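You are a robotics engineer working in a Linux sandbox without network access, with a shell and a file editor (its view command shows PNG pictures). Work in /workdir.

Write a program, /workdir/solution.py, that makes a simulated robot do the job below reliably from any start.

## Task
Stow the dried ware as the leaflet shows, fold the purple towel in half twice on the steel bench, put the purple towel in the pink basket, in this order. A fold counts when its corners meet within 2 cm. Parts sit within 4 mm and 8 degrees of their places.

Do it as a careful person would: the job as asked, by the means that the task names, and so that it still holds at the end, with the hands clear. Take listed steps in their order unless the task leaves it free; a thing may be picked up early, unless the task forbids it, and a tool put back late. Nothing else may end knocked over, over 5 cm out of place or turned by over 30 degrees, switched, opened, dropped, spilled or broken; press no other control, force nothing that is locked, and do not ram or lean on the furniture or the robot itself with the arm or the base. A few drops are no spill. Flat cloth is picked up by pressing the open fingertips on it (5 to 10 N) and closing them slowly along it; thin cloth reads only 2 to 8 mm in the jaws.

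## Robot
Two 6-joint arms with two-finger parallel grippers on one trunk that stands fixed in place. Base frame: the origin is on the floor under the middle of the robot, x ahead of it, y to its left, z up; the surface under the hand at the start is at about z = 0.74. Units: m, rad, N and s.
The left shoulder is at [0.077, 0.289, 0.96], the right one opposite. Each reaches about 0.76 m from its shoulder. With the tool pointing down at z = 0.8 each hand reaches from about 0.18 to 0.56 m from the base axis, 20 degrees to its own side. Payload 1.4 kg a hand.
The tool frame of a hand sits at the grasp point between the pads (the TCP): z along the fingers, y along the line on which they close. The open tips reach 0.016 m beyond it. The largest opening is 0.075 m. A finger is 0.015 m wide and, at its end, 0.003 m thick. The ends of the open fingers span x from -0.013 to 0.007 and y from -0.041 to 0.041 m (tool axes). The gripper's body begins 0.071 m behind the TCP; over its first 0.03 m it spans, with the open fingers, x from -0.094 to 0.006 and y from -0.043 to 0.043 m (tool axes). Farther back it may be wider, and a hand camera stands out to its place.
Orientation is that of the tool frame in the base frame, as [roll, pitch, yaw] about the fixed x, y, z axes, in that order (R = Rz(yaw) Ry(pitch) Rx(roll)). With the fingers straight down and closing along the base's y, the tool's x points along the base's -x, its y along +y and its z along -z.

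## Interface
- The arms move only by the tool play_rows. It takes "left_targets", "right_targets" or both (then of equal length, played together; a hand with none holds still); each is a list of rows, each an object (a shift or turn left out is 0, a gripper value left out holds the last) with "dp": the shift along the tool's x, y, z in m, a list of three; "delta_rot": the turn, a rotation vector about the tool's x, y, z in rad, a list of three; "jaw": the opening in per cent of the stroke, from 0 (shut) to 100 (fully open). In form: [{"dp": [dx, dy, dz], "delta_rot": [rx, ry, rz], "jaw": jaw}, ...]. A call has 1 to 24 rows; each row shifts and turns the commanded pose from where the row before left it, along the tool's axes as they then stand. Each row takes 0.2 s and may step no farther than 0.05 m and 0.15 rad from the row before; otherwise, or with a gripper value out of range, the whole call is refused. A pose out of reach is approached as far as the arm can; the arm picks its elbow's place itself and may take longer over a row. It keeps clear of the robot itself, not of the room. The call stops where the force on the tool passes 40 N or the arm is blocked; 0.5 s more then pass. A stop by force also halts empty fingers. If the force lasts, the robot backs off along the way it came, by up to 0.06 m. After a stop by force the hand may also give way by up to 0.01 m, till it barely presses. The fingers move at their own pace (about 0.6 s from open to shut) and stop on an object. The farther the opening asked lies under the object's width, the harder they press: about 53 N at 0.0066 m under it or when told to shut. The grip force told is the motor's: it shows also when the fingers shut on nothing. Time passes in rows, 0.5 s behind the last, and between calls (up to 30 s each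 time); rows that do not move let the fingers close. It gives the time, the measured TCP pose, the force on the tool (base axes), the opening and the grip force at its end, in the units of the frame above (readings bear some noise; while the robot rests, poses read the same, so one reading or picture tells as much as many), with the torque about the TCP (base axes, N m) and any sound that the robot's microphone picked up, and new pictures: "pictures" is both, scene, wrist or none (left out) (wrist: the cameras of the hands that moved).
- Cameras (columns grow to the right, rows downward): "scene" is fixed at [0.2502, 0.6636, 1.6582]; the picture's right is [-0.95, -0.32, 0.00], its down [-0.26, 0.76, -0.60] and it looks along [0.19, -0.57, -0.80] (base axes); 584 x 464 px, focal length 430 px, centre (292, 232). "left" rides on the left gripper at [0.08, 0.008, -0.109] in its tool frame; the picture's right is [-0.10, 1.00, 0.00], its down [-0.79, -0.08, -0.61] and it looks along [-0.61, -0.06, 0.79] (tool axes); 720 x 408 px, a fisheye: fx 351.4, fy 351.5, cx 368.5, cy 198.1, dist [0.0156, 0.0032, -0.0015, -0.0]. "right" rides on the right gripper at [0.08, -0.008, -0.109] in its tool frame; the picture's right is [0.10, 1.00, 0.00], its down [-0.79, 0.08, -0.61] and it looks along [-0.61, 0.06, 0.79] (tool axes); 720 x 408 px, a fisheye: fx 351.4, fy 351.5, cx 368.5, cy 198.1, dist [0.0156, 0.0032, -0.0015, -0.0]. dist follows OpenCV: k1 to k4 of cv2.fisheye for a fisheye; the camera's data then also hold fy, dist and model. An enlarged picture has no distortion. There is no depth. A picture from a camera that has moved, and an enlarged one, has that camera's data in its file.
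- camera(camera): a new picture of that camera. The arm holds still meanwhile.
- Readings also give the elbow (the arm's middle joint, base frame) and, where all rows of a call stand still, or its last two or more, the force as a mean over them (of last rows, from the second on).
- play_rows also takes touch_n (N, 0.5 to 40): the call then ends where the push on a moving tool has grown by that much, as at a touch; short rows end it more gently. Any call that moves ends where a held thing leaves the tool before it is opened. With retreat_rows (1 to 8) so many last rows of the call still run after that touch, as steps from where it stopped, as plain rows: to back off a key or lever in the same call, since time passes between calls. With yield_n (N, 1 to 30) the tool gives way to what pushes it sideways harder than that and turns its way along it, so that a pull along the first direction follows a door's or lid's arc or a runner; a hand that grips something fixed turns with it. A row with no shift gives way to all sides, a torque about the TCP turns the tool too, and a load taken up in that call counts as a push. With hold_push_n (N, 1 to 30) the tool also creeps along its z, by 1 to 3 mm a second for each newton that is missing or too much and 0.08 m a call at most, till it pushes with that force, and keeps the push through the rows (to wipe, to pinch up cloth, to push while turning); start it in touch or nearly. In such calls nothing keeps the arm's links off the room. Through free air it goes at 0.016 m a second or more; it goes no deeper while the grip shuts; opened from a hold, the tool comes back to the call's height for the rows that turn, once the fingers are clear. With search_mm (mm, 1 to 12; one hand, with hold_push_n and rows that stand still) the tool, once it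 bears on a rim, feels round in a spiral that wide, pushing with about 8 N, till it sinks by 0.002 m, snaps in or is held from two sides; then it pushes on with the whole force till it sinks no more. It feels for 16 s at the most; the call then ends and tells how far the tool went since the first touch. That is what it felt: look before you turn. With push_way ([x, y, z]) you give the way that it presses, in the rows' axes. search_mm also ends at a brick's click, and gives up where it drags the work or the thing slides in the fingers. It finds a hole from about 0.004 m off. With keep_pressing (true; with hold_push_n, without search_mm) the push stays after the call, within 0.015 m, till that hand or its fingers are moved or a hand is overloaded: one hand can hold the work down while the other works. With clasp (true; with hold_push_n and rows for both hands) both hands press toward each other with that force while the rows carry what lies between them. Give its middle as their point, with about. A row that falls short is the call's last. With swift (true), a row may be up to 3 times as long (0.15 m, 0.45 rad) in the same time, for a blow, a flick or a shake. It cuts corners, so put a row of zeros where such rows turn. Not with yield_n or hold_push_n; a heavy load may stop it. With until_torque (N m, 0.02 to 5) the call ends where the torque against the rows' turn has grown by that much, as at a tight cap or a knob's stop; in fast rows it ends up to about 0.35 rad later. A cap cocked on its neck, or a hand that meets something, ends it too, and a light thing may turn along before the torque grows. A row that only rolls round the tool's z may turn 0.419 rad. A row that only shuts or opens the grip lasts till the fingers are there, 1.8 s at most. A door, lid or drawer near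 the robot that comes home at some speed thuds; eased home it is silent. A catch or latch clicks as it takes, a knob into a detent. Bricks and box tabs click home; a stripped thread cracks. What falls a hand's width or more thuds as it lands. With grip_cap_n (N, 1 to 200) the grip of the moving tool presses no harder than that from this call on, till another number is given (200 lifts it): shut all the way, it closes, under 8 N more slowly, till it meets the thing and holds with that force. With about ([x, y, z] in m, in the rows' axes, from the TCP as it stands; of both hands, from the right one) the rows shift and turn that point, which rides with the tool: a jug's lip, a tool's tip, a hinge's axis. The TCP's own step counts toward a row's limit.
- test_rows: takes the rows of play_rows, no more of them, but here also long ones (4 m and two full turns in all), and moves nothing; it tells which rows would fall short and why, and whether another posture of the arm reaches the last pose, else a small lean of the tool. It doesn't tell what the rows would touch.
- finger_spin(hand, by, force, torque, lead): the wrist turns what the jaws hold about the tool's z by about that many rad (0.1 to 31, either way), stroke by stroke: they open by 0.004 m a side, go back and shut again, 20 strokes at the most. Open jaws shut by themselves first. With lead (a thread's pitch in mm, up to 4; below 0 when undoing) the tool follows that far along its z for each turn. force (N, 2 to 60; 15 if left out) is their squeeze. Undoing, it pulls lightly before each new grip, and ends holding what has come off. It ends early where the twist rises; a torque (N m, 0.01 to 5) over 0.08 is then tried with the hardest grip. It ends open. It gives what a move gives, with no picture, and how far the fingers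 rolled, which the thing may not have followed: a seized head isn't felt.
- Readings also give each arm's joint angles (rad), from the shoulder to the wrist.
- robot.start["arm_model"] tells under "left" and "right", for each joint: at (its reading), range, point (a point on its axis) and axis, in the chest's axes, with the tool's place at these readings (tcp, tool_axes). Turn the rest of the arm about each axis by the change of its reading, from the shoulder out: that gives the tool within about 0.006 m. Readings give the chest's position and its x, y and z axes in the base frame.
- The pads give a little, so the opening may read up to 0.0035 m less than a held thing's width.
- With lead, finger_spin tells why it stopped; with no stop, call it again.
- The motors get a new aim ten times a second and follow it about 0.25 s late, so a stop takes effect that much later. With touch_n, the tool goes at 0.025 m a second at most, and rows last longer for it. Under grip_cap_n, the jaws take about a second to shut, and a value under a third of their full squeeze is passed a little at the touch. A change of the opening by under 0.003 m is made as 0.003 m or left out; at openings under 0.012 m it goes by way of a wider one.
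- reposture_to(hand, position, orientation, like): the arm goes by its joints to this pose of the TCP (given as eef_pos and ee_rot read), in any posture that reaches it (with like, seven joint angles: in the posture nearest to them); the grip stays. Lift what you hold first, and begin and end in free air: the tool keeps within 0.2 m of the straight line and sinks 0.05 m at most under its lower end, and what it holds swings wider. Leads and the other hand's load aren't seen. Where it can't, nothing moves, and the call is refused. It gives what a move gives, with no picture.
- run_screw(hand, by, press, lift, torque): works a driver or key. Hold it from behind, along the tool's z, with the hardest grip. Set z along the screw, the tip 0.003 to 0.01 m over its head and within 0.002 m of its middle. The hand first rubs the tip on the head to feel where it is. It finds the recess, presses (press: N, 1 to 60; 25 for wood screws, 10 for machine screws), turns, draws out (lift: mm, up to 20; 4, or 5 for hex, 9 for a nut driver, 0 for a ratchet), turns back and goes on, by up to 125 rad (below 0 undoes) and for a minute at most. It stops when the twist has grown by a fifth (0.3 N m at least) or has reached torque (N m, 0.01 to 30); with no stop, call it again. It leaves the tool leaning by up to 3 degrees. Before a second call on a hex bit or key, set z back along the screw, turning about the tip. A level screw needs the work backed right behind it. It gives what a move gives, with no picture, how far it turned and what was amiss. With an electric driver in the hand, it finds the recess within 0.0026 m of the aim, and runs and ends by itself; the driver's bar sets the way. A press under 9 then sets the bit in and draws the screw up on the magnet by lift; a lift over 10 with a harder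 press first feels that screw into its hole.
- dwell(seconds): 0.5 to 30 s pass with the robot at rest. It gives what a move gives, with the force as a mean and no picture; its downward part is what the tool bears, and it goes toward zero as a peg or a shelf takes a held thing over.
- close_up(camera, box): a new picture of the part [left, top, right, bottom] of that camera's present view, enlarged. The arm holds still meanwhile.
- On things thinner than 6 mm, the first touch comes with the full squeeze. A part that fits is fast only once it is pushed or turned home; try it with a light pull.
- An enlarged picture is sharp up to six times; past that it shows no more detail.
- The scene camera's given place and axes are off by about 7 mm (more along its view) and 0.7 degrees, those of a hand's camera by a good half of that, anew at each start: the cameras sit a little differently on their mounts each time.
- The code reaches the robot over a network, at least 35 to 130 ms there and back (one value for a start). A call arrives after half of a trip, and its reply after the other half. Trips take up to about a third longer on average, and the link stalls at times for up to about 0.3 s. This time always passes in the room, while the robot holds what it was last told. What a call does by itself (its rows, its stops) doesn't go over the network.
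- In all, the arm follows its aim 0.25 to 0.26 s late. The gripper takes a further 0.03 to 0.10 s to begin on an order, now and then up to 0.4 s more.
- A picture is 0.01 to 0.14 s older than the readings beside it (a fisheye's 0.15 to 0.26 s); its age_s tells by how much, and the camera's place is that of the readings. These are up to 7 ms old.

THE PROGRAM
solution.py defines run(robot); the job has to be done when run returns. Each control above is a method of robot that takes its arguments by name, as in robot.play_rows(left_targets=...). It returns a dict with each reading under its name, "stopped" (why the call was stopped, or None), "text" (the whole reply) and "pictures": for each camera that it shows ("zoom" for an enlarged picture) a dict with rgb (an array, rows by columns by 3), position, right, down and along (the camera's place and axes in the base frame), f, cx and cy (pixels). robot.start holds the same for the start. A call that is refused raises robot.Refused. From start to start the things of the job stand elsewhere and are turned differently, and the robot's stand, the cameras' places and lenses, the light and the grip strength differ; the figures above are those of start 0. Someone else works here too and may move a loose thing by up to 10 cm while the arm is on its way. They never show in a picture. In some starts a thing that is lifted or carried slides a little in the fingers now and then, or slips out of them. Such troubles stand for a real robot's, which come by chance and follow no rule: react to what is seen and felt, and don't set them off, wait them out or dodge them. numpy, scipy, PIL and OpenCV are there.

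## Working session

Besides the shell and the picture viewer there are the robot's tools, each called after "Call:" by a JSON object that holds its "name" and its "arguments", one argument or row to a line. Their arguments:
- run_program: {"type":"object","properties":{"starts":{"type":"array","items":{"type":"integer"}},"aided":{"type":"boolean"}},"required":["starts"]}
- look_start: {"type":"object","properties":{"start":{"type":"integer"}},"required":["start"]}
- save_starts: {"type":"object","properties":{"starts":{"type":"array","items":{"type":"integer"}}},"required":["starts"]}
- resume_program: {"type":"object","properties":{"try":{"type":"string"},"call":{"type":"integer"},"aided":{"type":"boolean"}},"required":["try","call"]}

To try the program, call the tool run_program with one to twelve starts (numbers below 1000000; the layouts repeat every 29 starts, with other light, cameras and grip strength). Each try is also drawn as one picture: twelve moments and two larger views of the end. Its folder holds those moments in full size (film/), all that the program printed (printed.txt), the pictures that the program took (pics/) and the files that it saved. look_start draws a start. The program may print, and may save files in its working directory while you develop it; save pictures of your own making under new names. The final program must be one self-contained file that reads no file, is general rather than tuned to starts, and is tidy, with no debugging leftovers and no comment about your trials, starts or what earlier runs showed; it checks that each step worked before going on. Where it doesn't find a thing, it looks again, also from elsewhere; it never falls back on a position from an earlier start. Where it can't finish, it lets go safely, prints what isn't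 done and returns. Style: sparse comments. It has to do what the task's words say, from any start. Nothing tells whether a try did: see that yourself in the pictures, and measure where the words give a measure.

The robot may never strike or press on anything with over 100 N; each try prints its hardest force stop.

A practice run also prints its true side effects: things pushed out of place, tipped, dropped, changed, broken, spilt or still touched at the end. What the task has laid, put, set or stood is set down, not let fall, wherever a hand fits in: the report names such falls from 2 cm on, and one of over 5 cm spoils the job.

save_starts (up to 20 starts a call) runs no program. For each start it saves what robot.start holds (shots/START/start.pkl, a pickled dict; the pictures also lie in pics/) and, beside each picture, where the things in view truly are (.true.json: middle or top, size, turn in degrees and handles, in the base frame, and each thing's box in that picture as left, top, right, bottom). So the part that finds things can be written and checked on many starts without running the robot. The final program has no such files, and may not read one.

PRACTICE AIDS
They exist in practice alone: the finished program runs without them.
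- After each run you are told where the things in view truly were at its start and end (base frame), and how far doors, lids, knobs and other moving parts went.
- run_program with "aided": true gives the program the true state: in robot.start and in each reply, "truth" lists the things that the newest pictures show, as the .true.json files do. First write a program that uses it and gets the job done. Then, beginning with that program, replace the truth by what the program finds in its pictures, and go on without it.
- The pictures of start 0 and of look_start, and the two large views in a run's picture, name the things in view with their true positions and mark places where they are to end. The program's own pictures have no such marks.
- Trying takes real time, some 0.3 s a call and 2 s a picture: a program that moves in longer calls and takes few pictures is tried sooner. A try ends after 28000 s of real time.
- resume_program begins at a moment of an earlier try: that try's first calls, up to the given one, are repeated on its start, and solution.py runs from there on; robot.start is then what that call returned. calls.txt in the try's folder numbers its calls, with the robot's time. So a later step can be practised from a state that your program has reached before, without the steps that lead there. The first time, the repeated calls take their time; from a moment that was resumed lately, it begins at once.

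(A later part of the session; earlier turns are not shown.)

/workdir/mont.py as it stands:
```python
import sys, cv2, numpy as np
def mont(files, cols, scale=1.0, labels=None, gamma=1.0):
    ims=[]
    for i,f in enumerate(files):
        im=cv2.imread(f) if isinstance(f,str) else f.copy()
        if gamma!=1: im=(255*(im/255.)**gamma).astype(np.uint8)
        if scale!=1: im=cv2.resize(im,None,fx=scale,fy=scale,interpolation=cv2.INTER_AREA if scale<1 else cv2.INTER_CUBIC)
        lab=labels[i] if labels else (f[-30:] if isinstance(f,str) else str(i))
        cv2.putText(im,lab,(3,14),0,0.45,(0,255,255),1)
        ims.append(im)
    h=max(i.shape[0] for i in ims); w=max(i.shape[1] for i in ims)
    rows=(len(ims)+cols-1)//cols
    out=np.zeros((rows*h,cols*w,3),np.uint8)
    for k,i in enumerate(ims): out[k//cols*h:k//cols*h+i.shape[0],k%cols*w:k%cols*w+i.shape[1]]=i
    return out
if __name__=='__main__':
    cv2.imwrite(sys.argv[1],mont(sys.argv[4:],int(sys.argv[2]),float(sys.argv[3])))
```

```bash
cd /workdir; cat src/f_ladles.py; for f in e.py e2.py e3.py e5.py e5lib.py; do echo "## $f"; cat $f; done
```

```text
LYING, PROPPED = vec(0.003, 0.003, 0.0012, 0.03, 0.01, 0.02), vec(0.005, 0.005, 0.006, 0.15, 0.06, 0.03)
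# How far in front of the rail's axis a handle belongs, and how far under the peg its hole's middle then lies.
FROM_RAIL, HOLE_PLAY = 0.0343, 0.0058
LADLE_MASS = 0.07


def middle_of(ladle):
    return ladle.point(0.09, 0, 0.01)


def fit_ladle(view, p, R, others):
    """A lying ladle, fitted from a first guess; and how clearly it shows."""
    fits = []
    for spread, first in ((LYING, 1500), (PROPPED, 4000)):
        ladle = Thing(LADLE, p, R, spread, (p + 0.09 * R[:, 0], R))
        ladle.landmark = False
        fits.append((view.polish(ladle, others, first) - 0.04 * len(fits), ladle))
        if fits[0][0] > CLEAR[LADLE] + 0.05:
            break
    return max(fits, key=lambda f: f[0])


def find_ladles(view, around, span, others=()):
    """The ladles that lie face up within span of a place: first their cups, then the way their handles point."""
    probe, found = Thing(CUP, at(around, TRAY_FLOOR)), []
    trials = grid((span, 0.005), (span, 0.005))
    trials = trials[view.sees(view.project(probe.p + CUP_AT + trials[:, :3]), -20)]
    trials = (trials[:, None] + np.arange(6)[:, None] * vec(0, 0, 0, 0, 0, np.pi / 3)).reshape(-1, 6)
    score = view.votes(probe, trials, 3, 32, 0.6) if len(trials) else vec(0)
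    turns = grid((0.004, 0.004), (0.004, 0.004), None, None, None, (np.pi, 0.015))
    for _ in range(10):
        if score.max() < 0.35:
            break
        cup = trials[score.argmax(), :3]
        score[np.linalg.norm(trials[:, :3] - cup, axis=1) < 0.015] = 0
        best = turns[view.votes(Thing(LADLE, probe.p + cup), turns, 3, 80, 0.7).argmax()]
        clear, ladle = fit_ladle(view, probe.p + cup + best[:3], turn(best[3:]), others)
        found.append((clear * min(1, len(view.visible(ladle, others)) / len(ladle.outline) / 0.7), ladle))
        if found[-1][0] > CLEAR[LADLE]:
            score[np.linalg.norm(probe.p + trials[:, :3] - at(ladle.p, TRAY_FLOOR), axis=1) < 0.045] = 0
    found.sort(key=lambda f: -f[0])
    log('   ladles', np.round([f[0] for f in found], 2))
    found = [ladle for clear, ladle in found if clear > CLEAR[LADLE]]
    return [a for i, a in enumerate(found) if all(min(dist(a.p, b.p), 2 * dist(middle_of(a), middle_of(b))) > 0.05 for b in found[:i])]


def cup_pose(ladle, azimuth, side, slope, lean):
    """The hand's pose for a pinch on the rim of a ladle's cup."""
    square = tool(azimuth + 180, slope, 90 * side)
    R = square @ about((0, 1, 0), lean)
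    p = (CUP_RADIUS - 0.0005) * heading(azimuth) + 0.011 * square[:, 2] - TIP * R[:, 2] + 0.002 * R[:, 0]
    return ladle.point(*(CUP_AT + CUP_AXES @ p)), ladle.R @ CUP_AXES @ R


def handle_pose(ladle, lean):
    """The hand's pose for a grip on the handle's edges, by the hole, with the tips on the support."""
    R = about(UP, bearing(ladle.R[:, 0])) @ HANDLE_AXES @ tool(0, -lean)
    return ladle.point(HOLE[0] - 0.024, 0, 0) - TIP * R[:, 2], R


class Hanging(Job):
    """Hangs the ladles: each is fetched by its cup, laid down nearer and taken again by its handle."""

    def __init__(self, room):
        super().__init__(room)
        self.arm = self.nearest_arm(room.stand.point(*PEGS[1][1]))
        self.last_seen = None

    def scan(self, place, aside):
        """The ladles at and around a place; they replace those that were taken to lie there."""
        room, view = self.room, self.view_of(self.arm, at(place, BENCH + 0.01), aside, 0.29)
        found = find_ladles(view, place, 0.2, room.things) if view else []
        for old in room.all_of(LADLE):
            if dist(middle_of(old), place) < 0.03 or any(dist(old.p, new.p) < 0.05 for new in found):
                room.forget(old)
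        room.things += found
        return sorted(found, key=lambda ladle: dist(middle_of(ladle), self.arm.foot))

    def seek(self):
        """Yields loose ladles: from where one was last, then from everywhere."""
        stand = self.room.stand
        known = [self.last_seen] if self.last_seen is not None else []
        known += sorted(map(middle_of, self.room.all_of(LADLE)), key=lambda p: dist(p, self.arm.foot))
        sweep = [stand.point(x, y, 0) for y in (-0.53, -0.72, -0.33, -0.13) for x in (0.04, -0.13, -0.3)]
        sweep.sort(key=lambda p: dist(p, known[0]) if known else 0)
        for place, aside in [*[(p, aside) for p in known for aside in (0, 30)], *[(p, 0) for p in sweep]]:
            yield from self.scan(place, aside)

    def recheck(self, ladle):
        """The ladle as a picture from close by shows it."""
        clear, seen = fit_ladle(self.room.look(self.arm), ladle.p, ladle.R, self.room.things)
        log('   recheck %.2f' % clear, ((seen.p - ladle.p) * 1e3).round(1), 'tilt %.1f' % seen.tilt, lerr(self.room.robot.last, seen))
        self.room.forget(ladle)
        if clear < CLEAR[LADLE]:
            raise Again("it is not where it was")
        return seen

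    def handle_plan(self, ladle):
        """The cost of the best grip on the handle, and the tool's lean in it."""
        if ladle.tilt > 6:
            return 9.0, 0
        poses = {lean: handle_pose(ladle, lean) for lean in (0, 10, 20, -10)}
        return min((self.ease(self.arm, p + 0.01 * UP, R, 0.04, [ladle], 0.06, 0.1) + abs(lean) / 100, lean)
                   for lean, (p, R) in poses.items())

    def landings(self, ladle):
        """Flat free places from which a ladle can be taken by its handle, with their cost."""
        room, out = self.room, []
        for radius in (0.37, 0.41, 0.45):
            for azimuth in range(-60, 61, 10):
                for aside in (-100, -85, -70, -55, 55, 70, 85, 100):
                    R = about(UP, azimuth + aside)
                    p = at(self.arm.foot + radius * heading(azimuth) - 0.09 * R[:, 0], 0)
                    points = [p + x * R[:, 0] for x in (0, 0.1, 0.2)]
                    heights = {room.ground(q, 0.03) for q in points}
                    if len(heights) == 1 and None not in heights and p[0] > 0.25 and all(
                            dist(q, t.p) > t.kind.radius + 0.08 for q in points for t in room.things if t.kind.radius and t is not ladle):
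                        laid = Thing(LADLE, at(p, heights.pop()), R)
                        cost = self.handle_plan(laid)[0] + dist(middle_of(laid), middle_of(ladle))
                        out.append((cost + abs(wrap(azimuth + aside - bearing(ladle.R[:, 0]))) / 200, laid))
        return sorted([o for o in out if o[0] < 5], key=lambda o: o[0])

    def cup_plan(self, ladle):
        """The pinch on the cup, and where to lay the ladle with it; None if there is none."""
        arm, landings = self.arm, self.landings(ladle)[:25]
        pinches = [(a, side, slope, lean) for a in (-105, -90, -75, -60, 60, 75, 90, 105, -135, 135, 180) for side in (1, -1)
                   for slope in (35, 45, 55) for lean in (-20, 0, 20)]
        costs = [self.ease(arm, *cup_pose(ladle, *c), 0.014, [ladle], 0.05) + abs(abs(c[0]) - 75) / 200 + c[2] / 80 for c in pinches]
        for cost, pinch in sorted(zip(costs, pinches)):
            plans = [(c + self.ease(arm, *cup_pose(laid, *pinch), 0.014, [ladle], 0.05), laid) for c, laid in landings if cost < 5]
            if plans and min(plans, key=lambda p: p[0])[0] < 5:
                return pinch, min(plans, key=lambda p: p[0])[1]
        return None

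    def fetch(self, ladle, pinch, laid):
        """Lays a ladle down nearer."""
        arm, body = self.arm, self.body
        log('fetch', pinch, laid.p, round(bearing(laid.R[:, 0])), body.reply['time_s'])
        p, R = cup_pose(ladle, *pinch)
        self.travel(arm, p - 0.03 * R[:, 2] + 0.015 * UP, R, 0.85, jaw=AJAR, rest=3)
        ladle = self.recheck(ladle)
        p, R = cup_pose(ladle, *pinch)
        body.go(arm, p - 0.018 * R[:, 2], R, step=0.015, jaw=0.02, rest=1)
        body.trim(arm, p - 0.018 * R[:, 2], R, 0.002, 1)
        body.shift(arm, 0.018 * R[:, 2], step=0.008, rest=1)
        body.trim(arm, p, R, 0.0015, 2)
        p, R = arm.pose
        body.grip([arm], 0.008, 2)
        body.grip([arm], 0)
        arm.burden = LADLE_MASS
        body.shift(arm, 0.035 * UP, step=0.012)
        log('   lifted', arm.gap, ltru(body.reply, ladle.p))
        if arm.gap < 0.0008:
            raise Again("it is not in the hand")
        spin = laid.R @ ladle.R.T
        p, R = laid.p + spin @ (p - ladle.p), spin @ R
        body.go(arm, p + 0.035 * UP, R, step=0.025, angle=0.08)
        body.go(arm, p + 0.002 * UP, R, step=0.01, rest=1)
        log('   laid', arm.gap, arm.force, ltru(body.reply, laid.p))
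        body.grip([arm], 0.016, 2)
        arm.burden, self.last_seen = 0, middle_of(laid)
        body.move({arm: [(p - 0.025 * R[:, 2] + 0.003 * UP, R), (p - 0.03 * R[:, 2] + 0.04 * UP, R)]}, step=0.012)

    def take(self, ladle, lean):
        """Grips a lying ladle by its handle and lifts it."""
        arm, body = self.arm, self.body
        log('take', lean, body.reply['time_s'])
        p, R = handle_pose(ladle, lean)
        self.travel(arm, p + 0.05 * UP, R, 0.85, jaw=0.045, rest=3)
        ladle = self.recheck(ladle)
        p, R = handle_pose(ladle, lean)
        body.go(arm, p + 0.012 * UP, R, step=0.015, jaw=0.036, rest=1)
        body.trim(arm, p + 0.012 * UP, R, 0.001, 2)
        body.shift(arm, -0.016 * UP, step=0.005, rest=2)
        log('   down', ((arm.p - p) * 1e3).round(1), arm.force)
        body.grip([arm], 0.022, 3)
        body.grip([arm], 0)
        arm.burden = LADLE_MASS
        held = LADLE, R.T @ (ladle.p - p) + vec(R[:, 0] @ (p - arm.p), 0, 0), R.T @ ladle.R
        body.shift(arm, 0.025 * UP, step=0.008, rest=3)
        if arm.gap < 0.015:
            raise Again("it is not gripped by its edges")
        return self.in_hand(arm, self.room.snap(arm), held)

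    def on_peg(self, peg, forward=FROM_RAIL, drop=HOLE_PLAY):
        """A ladle that hangs plumb, so far in front of the rail, with its hole so far under the peg's line."""
        stand, (root, tip) = self.room.stand, PEGS[peg]
        R = stand.R @ about((0, 1, 0), -90) @ HANDLE_AXES.T
        hole = stand.point(*(root + (tip - root) * forward / (root - tip)[0])) - drop * UP
        return Thing(LADLE, hole - R @ HOLE, R, vec(0.005, 0.0015, 0.0008, 0.015, 0.015, 0.08), (hole, stand.R))

    def holding(self, held, ladle):
        R = ladle.R @ held[2].T
        return ladle.p - R @ held[1], R

    def look_at_rack(self):
        for doubt in (0.015, 0.025, 0.05):
            view = self.room.take_in(self.room.snap(self.arm), doubt)
            log('   rack', ''.join(t.kind.name[0] for t in view.marks), np.round(view.agreement(self.room.stand), 2), np.degrees(view.x).round(2))
            if self.room.stand in view.marks:
                return view
        raise Again("the rack is not seen")

    def face(self, peg, back=0.07, tilt=90, doubt=0.0):
        """Brings the open hand before a peg, and looks."""
        stand = self.room.stand
        self.park(self.other(self.arm))
        self.travel(self.arm, stand.point(*(PEGS[peg][1] - vec(back, 0, 0.012))), stand.R @ tool(0, tilt), 0.88, jaw=OPEN, rest=3)
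        return self.room.take_in(self.room.snap(self.arm), doubt) if doubt else self.look_at_rack()

    def measure(self, peg, view):
        """How far in front of the rail a ladle hangs on a peg; None if there is none."""
        fits = []
        for forward in (FROM_RAIL, 0.02, 0.046):
            ladle = self.on_peg(peg, forward)
            fits.append((view.polish(ladle, first=3000) - 0.02 * (forward != FROM_RAIL), forward - ladle.x[0]))
        clear, forward = max(fits)
        log('   peg', peg, np.round(fits, 4).tolist(), 'x %.1f' % (75 - 1e3 * forward), htru(self.room.robot.last))
        return forward if clear > CLEAR[LADLE] else None

    def swing(self, held, first, last):
        """The hand's way that carries a ladle from one pose to another, its cup in a straight line."""
        return [self.holding(held, Thing(LADLE, *blend((first.p, first.R), (last.p, last.R), t))) for t in np.linspace(0, 1, 6)]

    def thread(self, held, peg):
        """Puts the hole over the peg's end; gives the grip as it then is, or None if the handle met the peg."""
        arm, body = self.arm, self.body
        body.go(arm, *self.holding(held, self.on_peg(peg, 0.068, 0)), step=0.015, rest=3)
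        for _ in range(3):
            held = self.in_hand(arm, self.look_at_rack(), held)
            p, R = self.holding(held, self.on_peg(peg, 0.064, 0))
            close = np.linalg.norm(arm.p - p) < 0.002
            body.trim(arm, p, R, 0.0007, 3)
            if close:
                break
            body.dwell()
        log('   before', ((arm.p - p) * 1e3).round(1), arm.force, htru(body.reply))
        p, R = self.holding(held, self.on_peg(peg, 0.046, 0))
        if body.shift(arm, p - arm.p, step=0.004, rest=3, touch_n=9):
            return None
        now = self.in_hand(arm, self.room.snap(arm), held)
        short = np.linalg.norm(self.carried(arm, now).point(*HOLE) - self.on_peg(peg, 0.046, 0).origin)
        log('   in', ((arm.p - p) * 1e3).round(1), 'short %.1f' % (1e3 * short), arm.force, htru(body.reply))
        return now if short < 0.0065 else None

    def release(self, held, peg):
        """Brings a ladle along its peg to its place, lowers it and lets go."""
        arm, body = self.arm, self.body
        for drop in (0.001, HOLE_PLAY - 0.0005):
            p, R = self.holding(held, self.on_peg(peg, FROM_RAIL, drop))
            body.shift(arm, p - arm.p, step=0.004, rest=1)
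        body.trim(arm, p, R, 0.001, 2)
        body.grip([arm], 0.04, 4)
        arm.burden = 0
        log('   open', ((arm.p - p) * 1e3).round(1), arm.force, htru(body.reply))
        body.shift(arm, -0.05 * R[:, 2], step=0.015)

    def hang(self, ladle, lean, peg):
        arm, body = self.arm, self.body
        held = self.take(ladle, lean)
        low, high = Thing(LADLE, at(ladle.p, BENCH + 0.04), ladle.R), self.on_peg(peg, 0.11, -0.015)
        body.move({arm: self.swing(held, low, high)}, step=0.025, angle=0.08)
        for _ in range(3):
            with suppress(Again):
                if threaded := self.thread(held, peg):
                    return self.release(threaded, peg)
            if arm.gap < 0.01:
                raise Again("it has slipped out")
        body.move({arm: [*self.swing(held, high, low), self.holding(held, ladle)]}, step=0.02, angle=0.08)
        raise Again("it does not go on the peg")

    def shift_along(self, peg, forward):
        """Takes hold of a hung ladle again and brings it to its place."""
        arm, body, flat = self.arm, self.body, Thing(LADLE, np.zeros(3))
        p, R = handle_pose(flat, 0)
        held = LADLE, -R.T @ (p - 0.003 * UP), R.T
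        p, R = self.holding(held, self.on_peg(peg, forward))
        body.move({arm: [(p - 0.04 * R[:, 2], R), (p, R)]}, step=0.015, jaw=0.04, rest=1)
        body.trim(arm, p, R, 0.001, 2)
        body.grip([arm], 0, 5)
        arm.burden = LADLE_MASS
        body.shift(arm, 0.004 * UP, rest=1)
        self.release(held, peg)

    def put_back(self):
        """After a mishap: lowers a ladle that lies in the fingers, lets go and backs out."""
        arm = self.arm
        if arm.burden:
            self.last_seen = at(arm.p + 0.1 * arm.R[:, 0] * (arm.gap > 0.01 or arm.p[2] > 0.83), BENCH)
            if arm.gap > 0.0008 and arm.p[2] < 0.83:
                with suppress(Again):
                    self.body.shift(arm, (BENCH + 0.02 - arm.p[2]) * UP, step=0.005, touch_n=8)
        self.withdraw(arm)

    def bring_one(self, peg):
        """One attempt to hang a ladle, or to bring one nearer; tells whether it was brought to the peg."""
        for ladle in self.seek():
            cost, lean = self.handle_plan(ladle)
            self.last_seen = middle_of(ladle)
            if cost < 5:
                self.hang(ladle, lean, peg)
                self.last_seen = None
                return True
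            if plan := self.cup_plan(ladle):
                self.fetch(ladle, *plan)
                return False
        raise GiveUp("no ladle was found within reach")

    def fill(self, peg):
        may_hang, shifts = False, 0
        for _ in range(2 * TRIES):
            try:
                forward = self.measure(peg, self.face(peg)) if may_hang else None
                if forward is None:
                    may_hang = self.bring_one(peg)
                elif abs(forward - FROM_RAIL) < 0.0025 or shifts == 3:
                    return
                else:
                    shifts += 1
                    self.shift_along(peg, forward)
            except Again as why:
                log('   AGAIN', why)
                may_hang = may_hang or self.arm.p[2] > 0.95
                self.put_back()
        raise GiveUp("a ladle could not be hung")

    def run(self):
        for peg, back, tilt, doubt in ((1, 0.1, 70, 0.05), (0, 0.04, 90, 0.04), (2, 0.05, 90, 0.02)):
            self.face(peg, back, tilt, doubt)
        self.body.shift(self.arm, -0.08 * self.arm.R[:, 2])
        for peg in range(LADLES):
            self.fill(peg)
## e.py
def run(robot):
  robot=Tape(robot)
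  try:
    b=Robot(robot); L,R=b.arms; room=Room(b); t0=time.process_time()
    room.survey(); report(room); log(time.process_time()-t0,b.reply['time_s'],len(room.cloth))
    for c in robot.calls: tru(c[2])
    st=Stacking(room); st.run(); log('END',tru(robot.last,9),b.reply['time_s'],time.process_time(),__import__('resource').getrusage(0).ru_maxrss/1e3)
    checkpoint('stacked',robot,st)
    # test of the nudge on a tall stack
    x=room.stand.x.copy(); P=room.stand.p.copy()
    class Fake:
        def __getattr__(s,n): return P+d if n=='p' and __import__('sys')._getframe(1).f_code.co_name=='centre' else getattr(real,n)
    real=room.stand
    for d in (vec(.006,.002,0),vec(0,0,0)):
        room.stand=Fake(); log('TEST',d); st.centre(); log(tru(robot.last,9))
  finally: robot.save()
## e2.py
def run(robot):
  robot=Tape(robot)
  try:
    st=restore('/workdir/runs/016_start33/stacked.ck',robot); room=st.room; b=room.body
    room.stand.outline=STAND.outline
    tru(robot.start)
    h=Hanging(room); h.run(); log('END',htru(robot.last),b.reply['time_s'],time.process_time())
    checkpoint('hung',robot,h)
  finally: robot.save()
## e3.py
def run(robot):
  robot=Tape(robot); V=variant('e3d'); log('variant',V,os.getcwd()); shots=[]; T0=time.time()
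  MODE,G1,G2,ALONG,SWEEP,G3,HOLD=[(0,.035,.04,.06,.02,.05,.04),(0,.035,.045,.04,.03,.06,.065),(1,.035,.05,.05,.025,.045,.012),(2,.035,.035,.069,.03,.07,.05)][V%4]
  try:
    b=Robot(robot); L,R=b.arms; room=Room(b); room.survey(); job=Cloth(room); S=room.stand.p-(0,.1242,0)
    for c in robot.calls: towel(c[2],room)
    B=[t for c in robot.calls for t in things(c[2],'basket')][0]; B=vec(*B['top'])+at(room.stand.p-STANDXY[0],0)
    x0,y0=S[0]-.125-SIDE/2,float(np.clip(-.05,S[1]-.075,S[1]+.075)); mid=vec(x0,y0,BENCH)
    def zoom(tag,z=.78,w=.5,m=None): return tlog(tag,szoom(robot,at(mid if m is None else m,z),w),room)
    def keep(tag):
        for a in b.arms:
            v=room.look(a); shots.append(dict(tag=tag,data=v.data,p=v.p,R=v.R,zoom=1,hand=v.hand,gap=v.gap,truth=towel(robot.last,room)[0]))
    def over(tag,m=None):
        m=mid if m is None else m
        b.move({a:[(at(a.p,max(a.p[2],.84)),None),a.leaned(vec(m[0]-.05,m[1]+.2*a.sign,.95),tool(-40*a.sign,-8),.1)] for a in b.arms},jaw=OPEN,rest=3)
        keep(tag); return zoom(tag)
    def grab(*O,thick=0):
        for k in range(3):
            P=job.choose(*O)
            try: job.pinch(P,thick); return P
            except Again: b.move({p.arm:[p.pose(.008)] for p in P},step=.012); job.let_go([p.arm for p in P],0*UP)
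        raise GiveUp('no pinch')
    c=over('start',vec(x0,S[1],BENCH)); turns=(0,15,30,45,60,75,90)
    E={L:(heading(-5),heading(-95)),R:(heading(32),heading(120))}; O=[]
    for a,k in ((L,2),(R,3)):
        O.append(job.pinches(a,c[k],*E[a],.035,turns))
        for p in O[-1]:
            f=wrap(p.facing-90*a.sign-bearing(E[a][1])); p.f=-a.sign*np.clip(-a.sign*f,0,90); p.cost+=abs(f-p.f)/30
            inner=p.p+.0175*max((p.R[:,1],-p.R[:,1]),key=lambda d:d@(E[a][0]+E[a][1]))-c[k]; p.inner=inner@E[a][0],inner@E[a][1]
    P=grab(*O); far=x0+SIDE/2; W={}
    for p in P:
        a=p.arm; q=p.p; top=vec(far,y0+(SIDE/2-p.inner[1]-.001)*a.sign,BENCH+.295); p.Rf=Rf=tool(p.f,15*abs(p.f)/90); p.top=top
        arc=[(.252*np.sin(t),.25*np.cos(t)) for t in np.radians([8,22,36,50,64,78,90][:5 if MODE==0 else 7])]
        W[a]=[(q+vec(.03,0,.07),p.R),(at((q+top)/2,.93),blend((q,p.R),(q,Rf),.5)[1]),(top-(.04,0,0),Rf),(top,Rf)],[(at(top,BENCH+.006)+vec(-x,0,z),Rf) for x,z in arc]
    job.carry({a:w[0] for a,w in W.items()},step=.025,rest=3); zoom('hang',.88,.6)
    job.carry({a:w[1] for a,w in W.items()},rest=3); c=zoom('laid')
    U=lambda i,j:unit(at(c[j]-c[i],0))
    def fold(P,T,way,z,sweep,ts=(.15,.3,.5,.7,.85,1)):
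        W={p.arm:[(at(p.p+(T[p.arm]-p.p)*t,BENCH+z*t+.085*np.sin(np.pi*t)**.8),p.R) for t in ts] for p in P}
        for a,pose in job.carry(W,rest=1).items(): b.trim(a,*pose,.002,1)
        zoom('over',w=.4,m=np.mean(list(T.values()),0)); job.let_go(list(W),way,sweep)
    if MODE==0:
        keep('held'); side=U(0,1); way=np.cross(side,UP)
        for p in P: p.p=at(c[1 if p.arm is L else 0],BENCH)-.25*way-p.inner[1]*p.arm.sign*side; p.R=p.Rf
        fold(P,{p.arm:p.p+(.25-p.inner[0]+.004)*way for p in P},way,.008,SWEEP,(.3,.5,.7,.85,1))
    else:
        job.let_go(b.arms,-AHEAD,.004); c=over('spread'); log('wall',time.time()-T0)
        k=dict(turns=(0,)) if MODE==1 else dict(turns=(90,),lean=-18)
        P=grab(job.pinches(L,c[2],U(2,1),U(2,3),G1,**k),job.pinches(R,c[3],U(3,0),U(3,2),G1,**k))
        c=zoom('pinched'); side=U(0,1); way=np.cross(side,UP); back,inw=(G1-OFF_EDGE-.004,MARGIN) if MODE==1 else (MARGIN,G1-OFF_EDGE-.002)
        fold(P,{L:c[1]-back*way-inw*side,R:c[0]-back*way+inw*side},way,.008,SWEEP)
    c=over('fold1'); log('   GAPS',((c[2]-c[1])*1e3).round(),((c[3]-c[0])*1e3).round())
    e0,e1=(c[0]+c[3])/2-(ALONG-MARGIN)*way,(c[1]+c[2])/2-(ALONG-MARGIN)*way; way2=unit(at(e1-e0,0))
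    job.park(L)
    P=grab(job.pinches(R,e0,way2,-way,G2),thick=.008); zoom('pinched')
    fold(P,{R:e1-MARGIN*way-(G2-OFF_EDGE-.004)*way2},way2,.016,SWEEP)
    c=over('fold2'); log('   GAPS',((c-c[1])*1e3).round().tolist())
    job.park(R); e=c.mean(0)-(HOLD-MARGIN)*way
    P=grab(job.pinches(L,e,-way2,-way,G3,lean=22),thick=.016); zoom('pinched'); p=P[0]
    job.carry({L:[(p.p+vec(0,-.03,.08),p.R),(p.p+vec(0,-.07,.19),p.R)]},rest=2); zoom('lifted',.82)
    top=vec(B[0]+.069-HOLD,B[1]-.065,BENCH+.19)
    job.carry({L:[(vec(.44,top[1],top[2]),p.R),(top,p.R)]},rest=2); zoom('basket',.82,.4,B)
    job.carry({L:[(at(top,BENCH+.014)+vec(0,.11*np.sin(t),.115*np.cos(t)),p.R) for t in np.radians([8,25,42,58,74,90])]},rest=1); zoom('laid',.78,.35,B)
    job.let_go([L],ASIDE,.004); b.shift(L,vec(-.05,0,.08)); job.park(L); c=zoom('end',.76,.3,B); log('   GAPS',((c-c[1])*1e3).round().tolist(),'basket',B)
  except (Again,GiveUp) as e: log('END',e,b.reply['text'][b.reply['text'].find('hand out')-6:][:200])
  finally: log('wall',time.time()-T0); robot.save(); pickle.dump(shots,open('shots.pkl','wb'))
## e5.py
def lower_tip(p,n,theta,gap,side):
    R=tool(bearing(n),theta,90*side); down=R[:,1]*-np.sign(R[:,1]@n)
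    return p-TIP*R[:,2]-(gap/2+.003)*down,R
def scoop(b,a,e,n,theta,gap,depth,drag,press=.001,side=-1):
    P=lambda s,z,g=gap: lower_tip(at(e,BENCH+z)+s*n,n,theta,g,side)
    b.move({a:[P(-.009,.05),P(-.009,.008)]},jaw=gap,rest=1); b.trim(a,*P(-.009,.008),.001,2)
    off=a.goal()[0]-a.p; G=lambda s,z,g=gap:(P(s,z,g)[0]+off,None); f0=a.force
    b.move({a:[G(-.009,-.005)]},step=.004,rest=2); z0=a.p[2]-P(0,0)[0][2]; log('   touch %.1f'%(z0*1e3),a.force-f0)
    b.move({a:[G(-.009,z0-press),G(depth,z0-press)]},step=.004,rest=1); log('   in',((a.p-P(depth,z0)[0])*1e3).round(1),a.force-f0)
    yield 'in'
    rows=[]; n_=int(gap/.004); R=a.goal()[1]
    for i in range(1,n_+1):
        g=gap*(1-i/n_); gg=max(g,.006); rows.append(a.row_to(a.chain.pose(a.solve(G(depth+drag*(gap-gg)/gap,z0-press,gg)[0],R)[0]),g))
    with suppress(Again): b.play({a:rows+[{}]*2})
    b.grip([a],0); log('   shut',a.force-f0)
    yield 'shut'
def rel(c): return ((c-c[1])*1e3).round().astype(int)[[0,2,3]].tolist()
def taco(b,a,m,Rt,gap=OPEN,push=8,z=.02):
    b.move({a:[tips(m+.08*UP,Rt),tips(m+(z+.01)*UP,Rt)]},jaw=gap,rest=1); b.trim(a,*tips(m+(z+.01)*UP,Rt),.0015,1)
    b.shift(a,-z*UP,step=.006); way=(Rt.T@-UP).tolist()
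    b.play({a:[{}]*6},hold_push_n=push,push_way=way)
    for _ in range(4):
        with suppress(Again): b.grip([a],0,int(a.gap/.004)+1,hold_push_n=push,push_way=way); break
def edge(b,a,e,n,way,al,th=10,gap=.04,slide=1.0,push=6):
    "e: point on the edge, n inward; gives tips' middle at the end"
    axis=np.cross(n,UP); R0=tool(bearing(way),al); Rt=about(axis,th)@R0; m=at(e,BENCH+.003)+(gap/2-.005)*n
    b.move({a:[tips(m+.07*UP,Rt),tips(m+.018*UP,Rt)]},jaw=gap,rest=1); b.trim(a,*tips(m+.018*UP,Rt),.0015,1)
    b.shift(a,-.017*UP,step=.006); k=dict(hold_push_n=push,push_way=(Rt.T@-UP).tolist())
    b.play({a:[{}]*3},**k); log('   down',((a.p-tips(m,Rt)[0])*1e3).round(1))
    for _ in range(4):
        with suppress(Again):
            N=int(a.gap/.004)+1; b.play({a:[dict(jaw=g/.075*100,dp=(Rt.T@n*slide*max(a.gap-.005,0)/2/N).tolist()) for g in np.linspace(a.gap,0,N+1)[1:]]},**k); break
    return at(a.p+a.R@vec(0,0,TIP),BENCH),axis,R0
def flip(b,a,m,t,axis,R0,th0,th1,z1,h):
    return [tips(m+(t-m)*(1-np.cos(u))/2+(h*np.sin(u)+z1*u/np.pi)*UP,about(axis,th0+(th1-th0)*u/np.pi)@R0) for u in np.radians([15,35,60,90,120,145,165,180])]
def run(robot):
  robot=Tape(robot)
  try:
    room=resumed(robot,'/workdir/runs/022_start6/room.ck'); b=room.body; L,R=b.arms; job=Cloth(room)
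    c=tlog('start',b.dwell(),room); n=-unit(at(c[1]+c[2]-c[0]-c[3],0)); way=-np.cross(n,UP); job.park(L); AL=.022
    e=min(c[1:3],key=lambda p:p@n)-AL*way
    m,axis,R0=edge(b,R,e,n,way,34,th=7,gap=.05,slide=.3,push=8); c=tlog('shut',tipzoom(room,R,380),room)
    t=at((c[0]+c[3])/2-AL*way-.036*n,BENCH); log(m,e,t)
    W=flip(b,R,m,t,axis,R0,7,-40,.024,.095)
    b.move({R:W[:4]},step=.015,jaw=0,rest=1); tlog('up',tipzoom(room,R,400),room)
    b.move({R:W[4:6]},step=.015,rest=2); tlog('3/4',tipzoom(room,R,400),room)
    b.move({R:W[6:]},step=.012,rest=1); b.trim(R,*W[-1],.002,1); log(rel(tlog('laid',tipzoom(room,R,400),room))); robot.camera(camera='right')
    b.shift(R,.012*UP,jaw=.04,step=.003); tlog('open',tipzoom(room,R,400),room); p=R.p; b.move({R:[(p+.005*UP+.035*n,None),(p+.09*UP+.04*n,None)]},step=.012,rest=2); log(rel(tlog('free',tipzoom(room,R,400),room)))
    b.go(R,*room.vantage(R,t-.04*way-.03*n,tool(20,5),.25),jaw=OPEN,rest=2); robot.camera(camera='right')
  except (Again,GiveUp) as e: log('END',e,b.reply['text'][b.reply['text'].find('hand out')-6:][:200])
## e5lib.py
def lower_tip(p,n,theta,gap,side):
    R=tool(bearing(n),theta,90*side); down=R[:,1]*-np.sign(R[:,1]@n)
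    return p-TIP*R[:,2]-(gap/2+.003)*down,R
def scoop(b,a,e,n,theta,gap,depth,drag,press=.001,side=-1):
    P=lambda s,z,g=gap: lower_tip(at(e,BENCH+z)+s*n,n,theta,g,side)
    b.move({a:[P(-.009,.05),P(-.009,.008)]},jaw=gap,rest=1); b.trim(a,*P(-.009,.008),.001,2)
    off=a.goal()[0]-a.p; G=lambda s,z,g=gap:(P(s,z,g)[0]+off,None); f0=a.force
    b.move({a:[G(-.009,-.005)]},step=.004,rest=2); z0=a.p[2]-P(0,0)[0][2]; log('   touch %.1f'%(z0*1e3),a.force-f0)
    b.move({a:[G(-.009,z0-press),G(depth,z0-press)]},step=.004,rest=1); log('   in',((a.p-P(depth,z0)[0])*1e3).round(1),a.force-f0)
    yield 'in'
    rows=[]; n_=int(gap/.004); R=a.goal()[1]
    for i in range(1,n_+1):
        g=gap*(1-i/n_); gg=max(g,.006); rows.append(a.row_to(a.chain.pose(a.solve(G(depth+drag*(gap-gg)/gap,z0-press,gg)[0],R)[0]),g))
    with suppress(Again): b.play({a:rows+[{}]*2})
    b.grip([a],0); log('   shut',a.force-f0)
    yield 'shut'
def rel(c): return ((c-c[1])*1e3).round().astype(int)[[0,2,3]].tolist()
def taco(b,a,m,Rt,gap=OPEN,push=8,z=.02):
    b.move({a:[tips(m+.08*UP,Rt),tips(m+(z+.01)*UP,Rt)]},jaw=gap,rest=1); b.trim(a,*tips(m+(z+.01)*UP,Rt),.0015,1)
    b.shift(a,-z*UP,step=.006); way=(Rt.T@-UP).tolist()
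    b.play({a:[{}]*6},hold_push_n=push,push_way=way)
    for _ in range(4):
        with suppress(Again): b.grip([a],0,int(a.gap/.004)+1,hold_push_n=push,push_way=way); break
def edge(b,a,e,n,way,al,th=10,gap=.04,slide=1.0,push=6):
    "e: point on the edge, n inward; gives tips' middle at the end"
    axis=np.cross(n,UP); R0=tool(bearing(way),al); Rt=about(axis,th)@R0; m=at(e,BENCH+.003)+(gap/2-.005)*n
    b.move({a:[tips(m+.07*UP,Rt),tips(m+.018*UP,Rt)]},jaw=gap,rest=1); b.trim(a,*tips(m+.018*UP,Rt),.0015,1)
    b.shift(a,-.017*UP,step=.006); k=dict(hold_push_n=push,push_way=(Rt.T@-UP).tolist())
    b.play({a:[{}]*3},**k); log('   down',((a.p-tips(m,Rt)[0])*1e3).round(1))
    for _ in range(4):
        with suppress(Again):
            N=int(a.gap/.004)+1; b.play({a:[dict(jaw=g/.075*100,dp=(Rt.T@n*slide*max(a.gap-.005,0)/2/N).tolist()) for g in np.linspace(a.gap,0,N+1)[1:]]},**k); break
    return at(a.p+a.R@vec(0,0,TIP),BENCH),axis,R0
def flip(b,a,m,t,axis,R0,th0,th1,z1,h):
    return [tips(m+(t-m)*(1-np.cos(u))/2+(h*np.sin(u)+z1*u/np.pi)*UP,about(axis,th0+(th1-th0)*u/np.pi)@R0) for u in np.radians([15,35,60,90,120,145,165,180])]
```

```bash
cd /workdir; cat off.py; cat t31.py; cat mkroom.py; ls runs; ls runs/022_start6 runs/032*; cat runs/022_start6/log.txt
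```

```text
import glob
for f in sorted(glob.glob('/workdir/src/[a-h]_*.py')): exec(compile(open(f).read(),f,'exec'))
import pickle,sys,json,os,time,io
exec(open('/workdir/src/dev.py').read().replace("open('log.txt','w')","sys.stdout if os.environ.get('LOG') else io.StringIO()"))
from mont import mont
np.set_printoptions(precision=4,suppress=True,linewidth=200)
class Fake:
    def __init__(s,n): s.start=pickle.load(open(f'/workdir/shots/{n}/start.pkl','rb')) if isinstance(n,int) else n
def truth(n):
    T={}
    for f in glob.glob(f'/workdir/shots/{n%29}/**/*.true.json',recursive=True):
        t=json.load(open(f))
        for o in (t if isinstance(t,list) else t['things']): T[(o['name'],tuple(o.get('centre',o.get('top'))))]=o
    return list(T.values())
def stand_xy(n): return vec(*[t for t in truth(n) if 'stand' in t['name']][0]['centre'][:2],0)
def true_things(n):
    S=stand_xy(n); o=[]
    for k,ps in ((BOWL,[(-245,391),(-356,492),(-356,290),(-134,492),(-134,290),(-355,-487)]),(LARGE_BASIN,[(-173,-451)]),(SMALL_BASIN,[(-330,-314)]),(TRAY,[(-245,391),(-245,-389)])):
        for p in ps: o.append(Thing(k,S+at(vec(*p)/1000,k.foot),spread=vec(4e-4,4e-4,2e-4,1e-5,1e-5,1e-5)))
    return o
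def rect(cam,o,e1,e2,w,h,res,grid=0.02,gamma=0.7):
    "image of the plane o+e1*s+e2*t; s right, t down"
    s,t=np.meshgrid((np.arange(int(w/res))+.5)*res,(np.arange(int(h/res))+.5)*res)
    P=vec(*o)+s[...,None]*vec(*e1)+t[...,None]*vec(*e2); u=cam.project(P)
    im=sample(cam.rgb,u)[...,::-1]*cam.sees(u)[...,None]; im=np.ascontiguousarray((255*(im/255.)**gamma).astype(np.uint8))
    if grid:
        for a in np.arange(0,w,grid):
            for c in np.arange(0,h,grid): cv2.circle(im,(int(a/res),int(c/res)),1,(0,255,255) if abs(a/grid%5)>.01 or abs(c/grid%5)>.01 else (0,0,255),-1)
    return im
def draw(cam,P,col=(0,255,0),im=None,r=1,gamma=0.7,k=1):
    if im is None:
        im=np.ascontiguousarray((255*(cam.rgb[...,::-1]/255.)**gamma).astype(np.uint8))
        if k!=1: im=cv2.resize(im,None,fx=k,fy=k,interpolation=cv2.INTER_CUBIC)
    U=np.atleast_2d(P); U=cam.project(U) if U.shape[-1]==3 else U
    for u in U.reshape(-1,2)*k:
        if np.all(np.abs(u)<5000): cv2.circle(im,(int((u[0]-.5)*16),int((u[1]-.5)*16)),int(r*16),col,-1,cv2.LINE_AA,4)
    return im
def show(v,things=None,k=1,r=.8):
    im=draw(v,np.zeros((0,2)),k=k)
    for t in (v.marks if things is None else things):
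        draw(v,v.edges(t,t.outline)[0],(0,0,255),im,r,k=k)
        if t in v.marks: draw(v,v.marks[t][1],(0,255,0),im,r,k=k)
    return im
def old_views(start):
    "views of run 005, with the old calibration"
    out,st=pickle.load(open(f'/workdir/runs/005_start{start}/cal.pkl','rb')); b=Robot(Fake(st)); C=pickle.load(open('/workdir/cals.pkl','rb')); V=[]
    for a in b.arms: c=C[(start,a.side)]; a.x=np.r_[c[:9],0,0,c[9:]]
    for h,rep in out:
        a=getattr(b,h); cam=Camera(rep['pictures'][h]); R=cam.R@a.mount[1].T; q=a.chain.solve(cam.p-R@a.mount[0],R)[0]
        a.reply=dict(st); a.reply[h+'_joint angles']=np.insert(q,2,0); V.append(View(rep['pictures'][h],a))
    return b,V
class Replay:
    "serves the recorded replies in order"
    def __init__(s,run): s.start,s.calls=pickle.load(open(f'/workdir/runs/{run}/tape.pkl','rb')); s.i=0; s.Refused=RuntimeError; s.run=run
    def full(s,i):
        r=s.calls[i][2]; P={}
        for c,p in r.get('pictures',{}).items():
            f=sorted(glob.glob(f'/workdir/runs/{s.run}/pics/*_{c}.png'))
            if p['rgb'] is None:
                n=sum(c in x[2].get('pictures',{}) for x in s.calls[i:]); p=dict(p,rgb=cv2.imread(f[-n])[...,::-1].copy())
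            P[c]=p
        return dict(r,pictures=P)
    def __getattr__(s,name):
        def f(**k):
            while s.calls[s.i][0]!=name: s.i+=1
            s.i+=1; s.last=s.full(s.i-1); return s.last
        return f
def tape_views(run,b=None,only=None):
    r=Replay(run); b=b or Robot(r); V=[]
    for i,(name,k,rep) in enumerate(r.calls):
        if 'left_eef_pos' in rep: b.take(rep)
        if name in('camera','close_up') and k['camera']!='scene' and (not only or only(i)):
            rep=r.full(i)
            v=View(next(iter(rep['pictures'].values())),getattr(b,k['camera'])); v.truth=rep.get('truth'); v.call=i; v.reply=b.reply; V.append(v)
    return b,V
from off import *
def load(run):
    out=[]
    for s in pickle.load(open(f'runs/{run}/shots.pkl','rb')):
        v=View.__new__(View); Camera.__init__(v,s['data'],s['p'],s['R']); v.hand,v.gap,v.zoom=s['hand'],s['gap'],1; v.mask(); v.tag,v.truth=s['tag'],s['truth']; out.append(v)
    return out
if __name__=='__main__':
  ims=[]
  for run in ('022_start1','022_start3','022_start9','020_start0','020_start4','018_start2'):
    V=load(run); print(run,[v.tag for v in V])
    for v in V[:2]:
        m=v.truth.mean(0); im=rect(v,(m[0]+.17,m[1]+.2,.743),(0,-1,0),(-1,0,0),.4,.32,.00133,0,1)
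        for c in v.truth: cv2.circle(im,(int((m[1]+.2-c[1])/.00133),int((m[0]+.17-c[0])/.00133)),3,(0,255,0),1)
        ims.append(im)
  cv2.imwrite('v/a.png',mont(ims,4))
from off import *
for run in sys.argv[1:]:
    r=Replay(run); b=Robot(r); room=Room(b); room.survey()
    for c in r.calls: towel(c[2],room)
    room.sxy=STANDXY[0]; room.basket=[t for c in r.calls for t in things(c[2],'basket')][0]
    r.calls=[]; checkpoint(f'/workdir/runs/{run}/room',r,room)
003_start4
004_start4
005_start1
005_start2
005_start4
006_start1
007_start1
008_start1
009_start0
009_start1
009_start21
009_start3
010_start0
010_start1
010_start7
011_start0
011_start7
012_start2
012_start7
013_start0
013_start7
014_start0
014_start1
014_start6
014_start7
014_start9
015_start2
015_start6
015_start7
015_start9
016_start33
016_start6
016_start9
017_start33
018_start0
018_start1
018_start2
018_start4
018_start6
018_start9
019_start6
020_start0
020_start1
020_start4
020_start6
021_start0
021_start1
021_start4
021_start6
022_start1
022_start3
022_start6
022_start9
023_start6
024_start6
025_start6
026_start6
027_start6
028_start6
029_start6
030_start6
031_start6
032_start6
runs/022_start6:
calls.txt
film
film.png
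log.txt
pics
printed.txt
room.ck
shots.pkl
solution.py
tape.pkl

runs/032_start6:
calls.txt
film
film.png
log.txt
pics
printed.txt
solution.py
variant 1 /workdir/runs/022_start6
  28.6 start 406 -78 1 | 378 18 1 | 269 54 2 | 311 -194 5 open 0.45 top 54 gap 74.9 74.9
   chose [(-95, 12, 0.0), (122, 12, 0.07)]
   pinched [0.0031, 0.0029]
   can True
  50.9 hang 502 -185 39 | 467 67 51 | 509 81 288 | 509 -185 286 open 0.14 top 300 gap 2.9 2.9
   can True
  55.9 laid 457 -190 2 | 438 85 3 | 284 82 110 | 283 -186 112 open 0.66 top 124 gap 2.9 2.6
   can True
  61.8 over 464 -187 2 | 440 88 4 | 413 78 6 | 429 -188 6 open 0.51 top 22 gap 3.1 2.9
  68.8 fold1 455 -187 2 | 438 87 3 | 435 78 15 | 448 -188 10 open 0.51 top 20 gap 74.9 74.6
   GAPS [-3. -9. 12.] [-7. -1.  8.]
   chose [(3, 12, 0.0)]
   pinched [0.0039]
  85.6 pinched 443 -170 29 | 448 70 3 | 445 62 15 | 443 -181 37 open 0.49 top 47 gap 74.9 3.9
   can True
  90.9 over 435 42 16 | 441 100 3 | 442 92 14 | 435 32 23 open 0.27 top 48 gap 74.9 3.9
 103.0 fold2 429 71 14 | 441 94 3 | 442 86 14 | 426 83 13 open 0.28 top 40 gap 74.9 74.6
   GAPS [[-12.0, -23.0, 11.0], [0.0, 0.0, 0.0], [1.0, -8.0, 11.0], [-15.0, -11.0, 10.0]]
   chose [(3, 22, 0.0)]
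   pinched [0.0068]
 118.0 pinched 432 64 46 | 452 97 3 | 424 93 27 | 432 68 52 open 0.26 top 63 gap 6.8 74.6
   can True
 120.9 lifted 435 -8 194 | 407 88 71 | 418 33 181 | 431 6 203 open 0.12 top 218 gap 6.8 74.6
   can True
 128.0 basket 731 276 186 | 646 332 30 | 711 311 188 | 723 287 206 open 0.12 top 206 gap 6.8 74.6
   can True
 131.8 laid 739 384 43 | 640 328 5 | 722 416 18 | 734 395 51 open 0.25 top 51 gap 6.8 74.6
 144.7 end 745 390 26 | 641 328 5 | 730 416 9 | 741 407 31 open 0.28 top 38 gap 29.9 74.6
   GAPS [[104.0, 62.0, 21.0], [0.0, 0.0, 0.0], [89.0, 88.0, 4.0], [100.0, 79.0, 26.0]] basket [0.6804 0.3222 0.744 ]
wall 363.1261296272278
```

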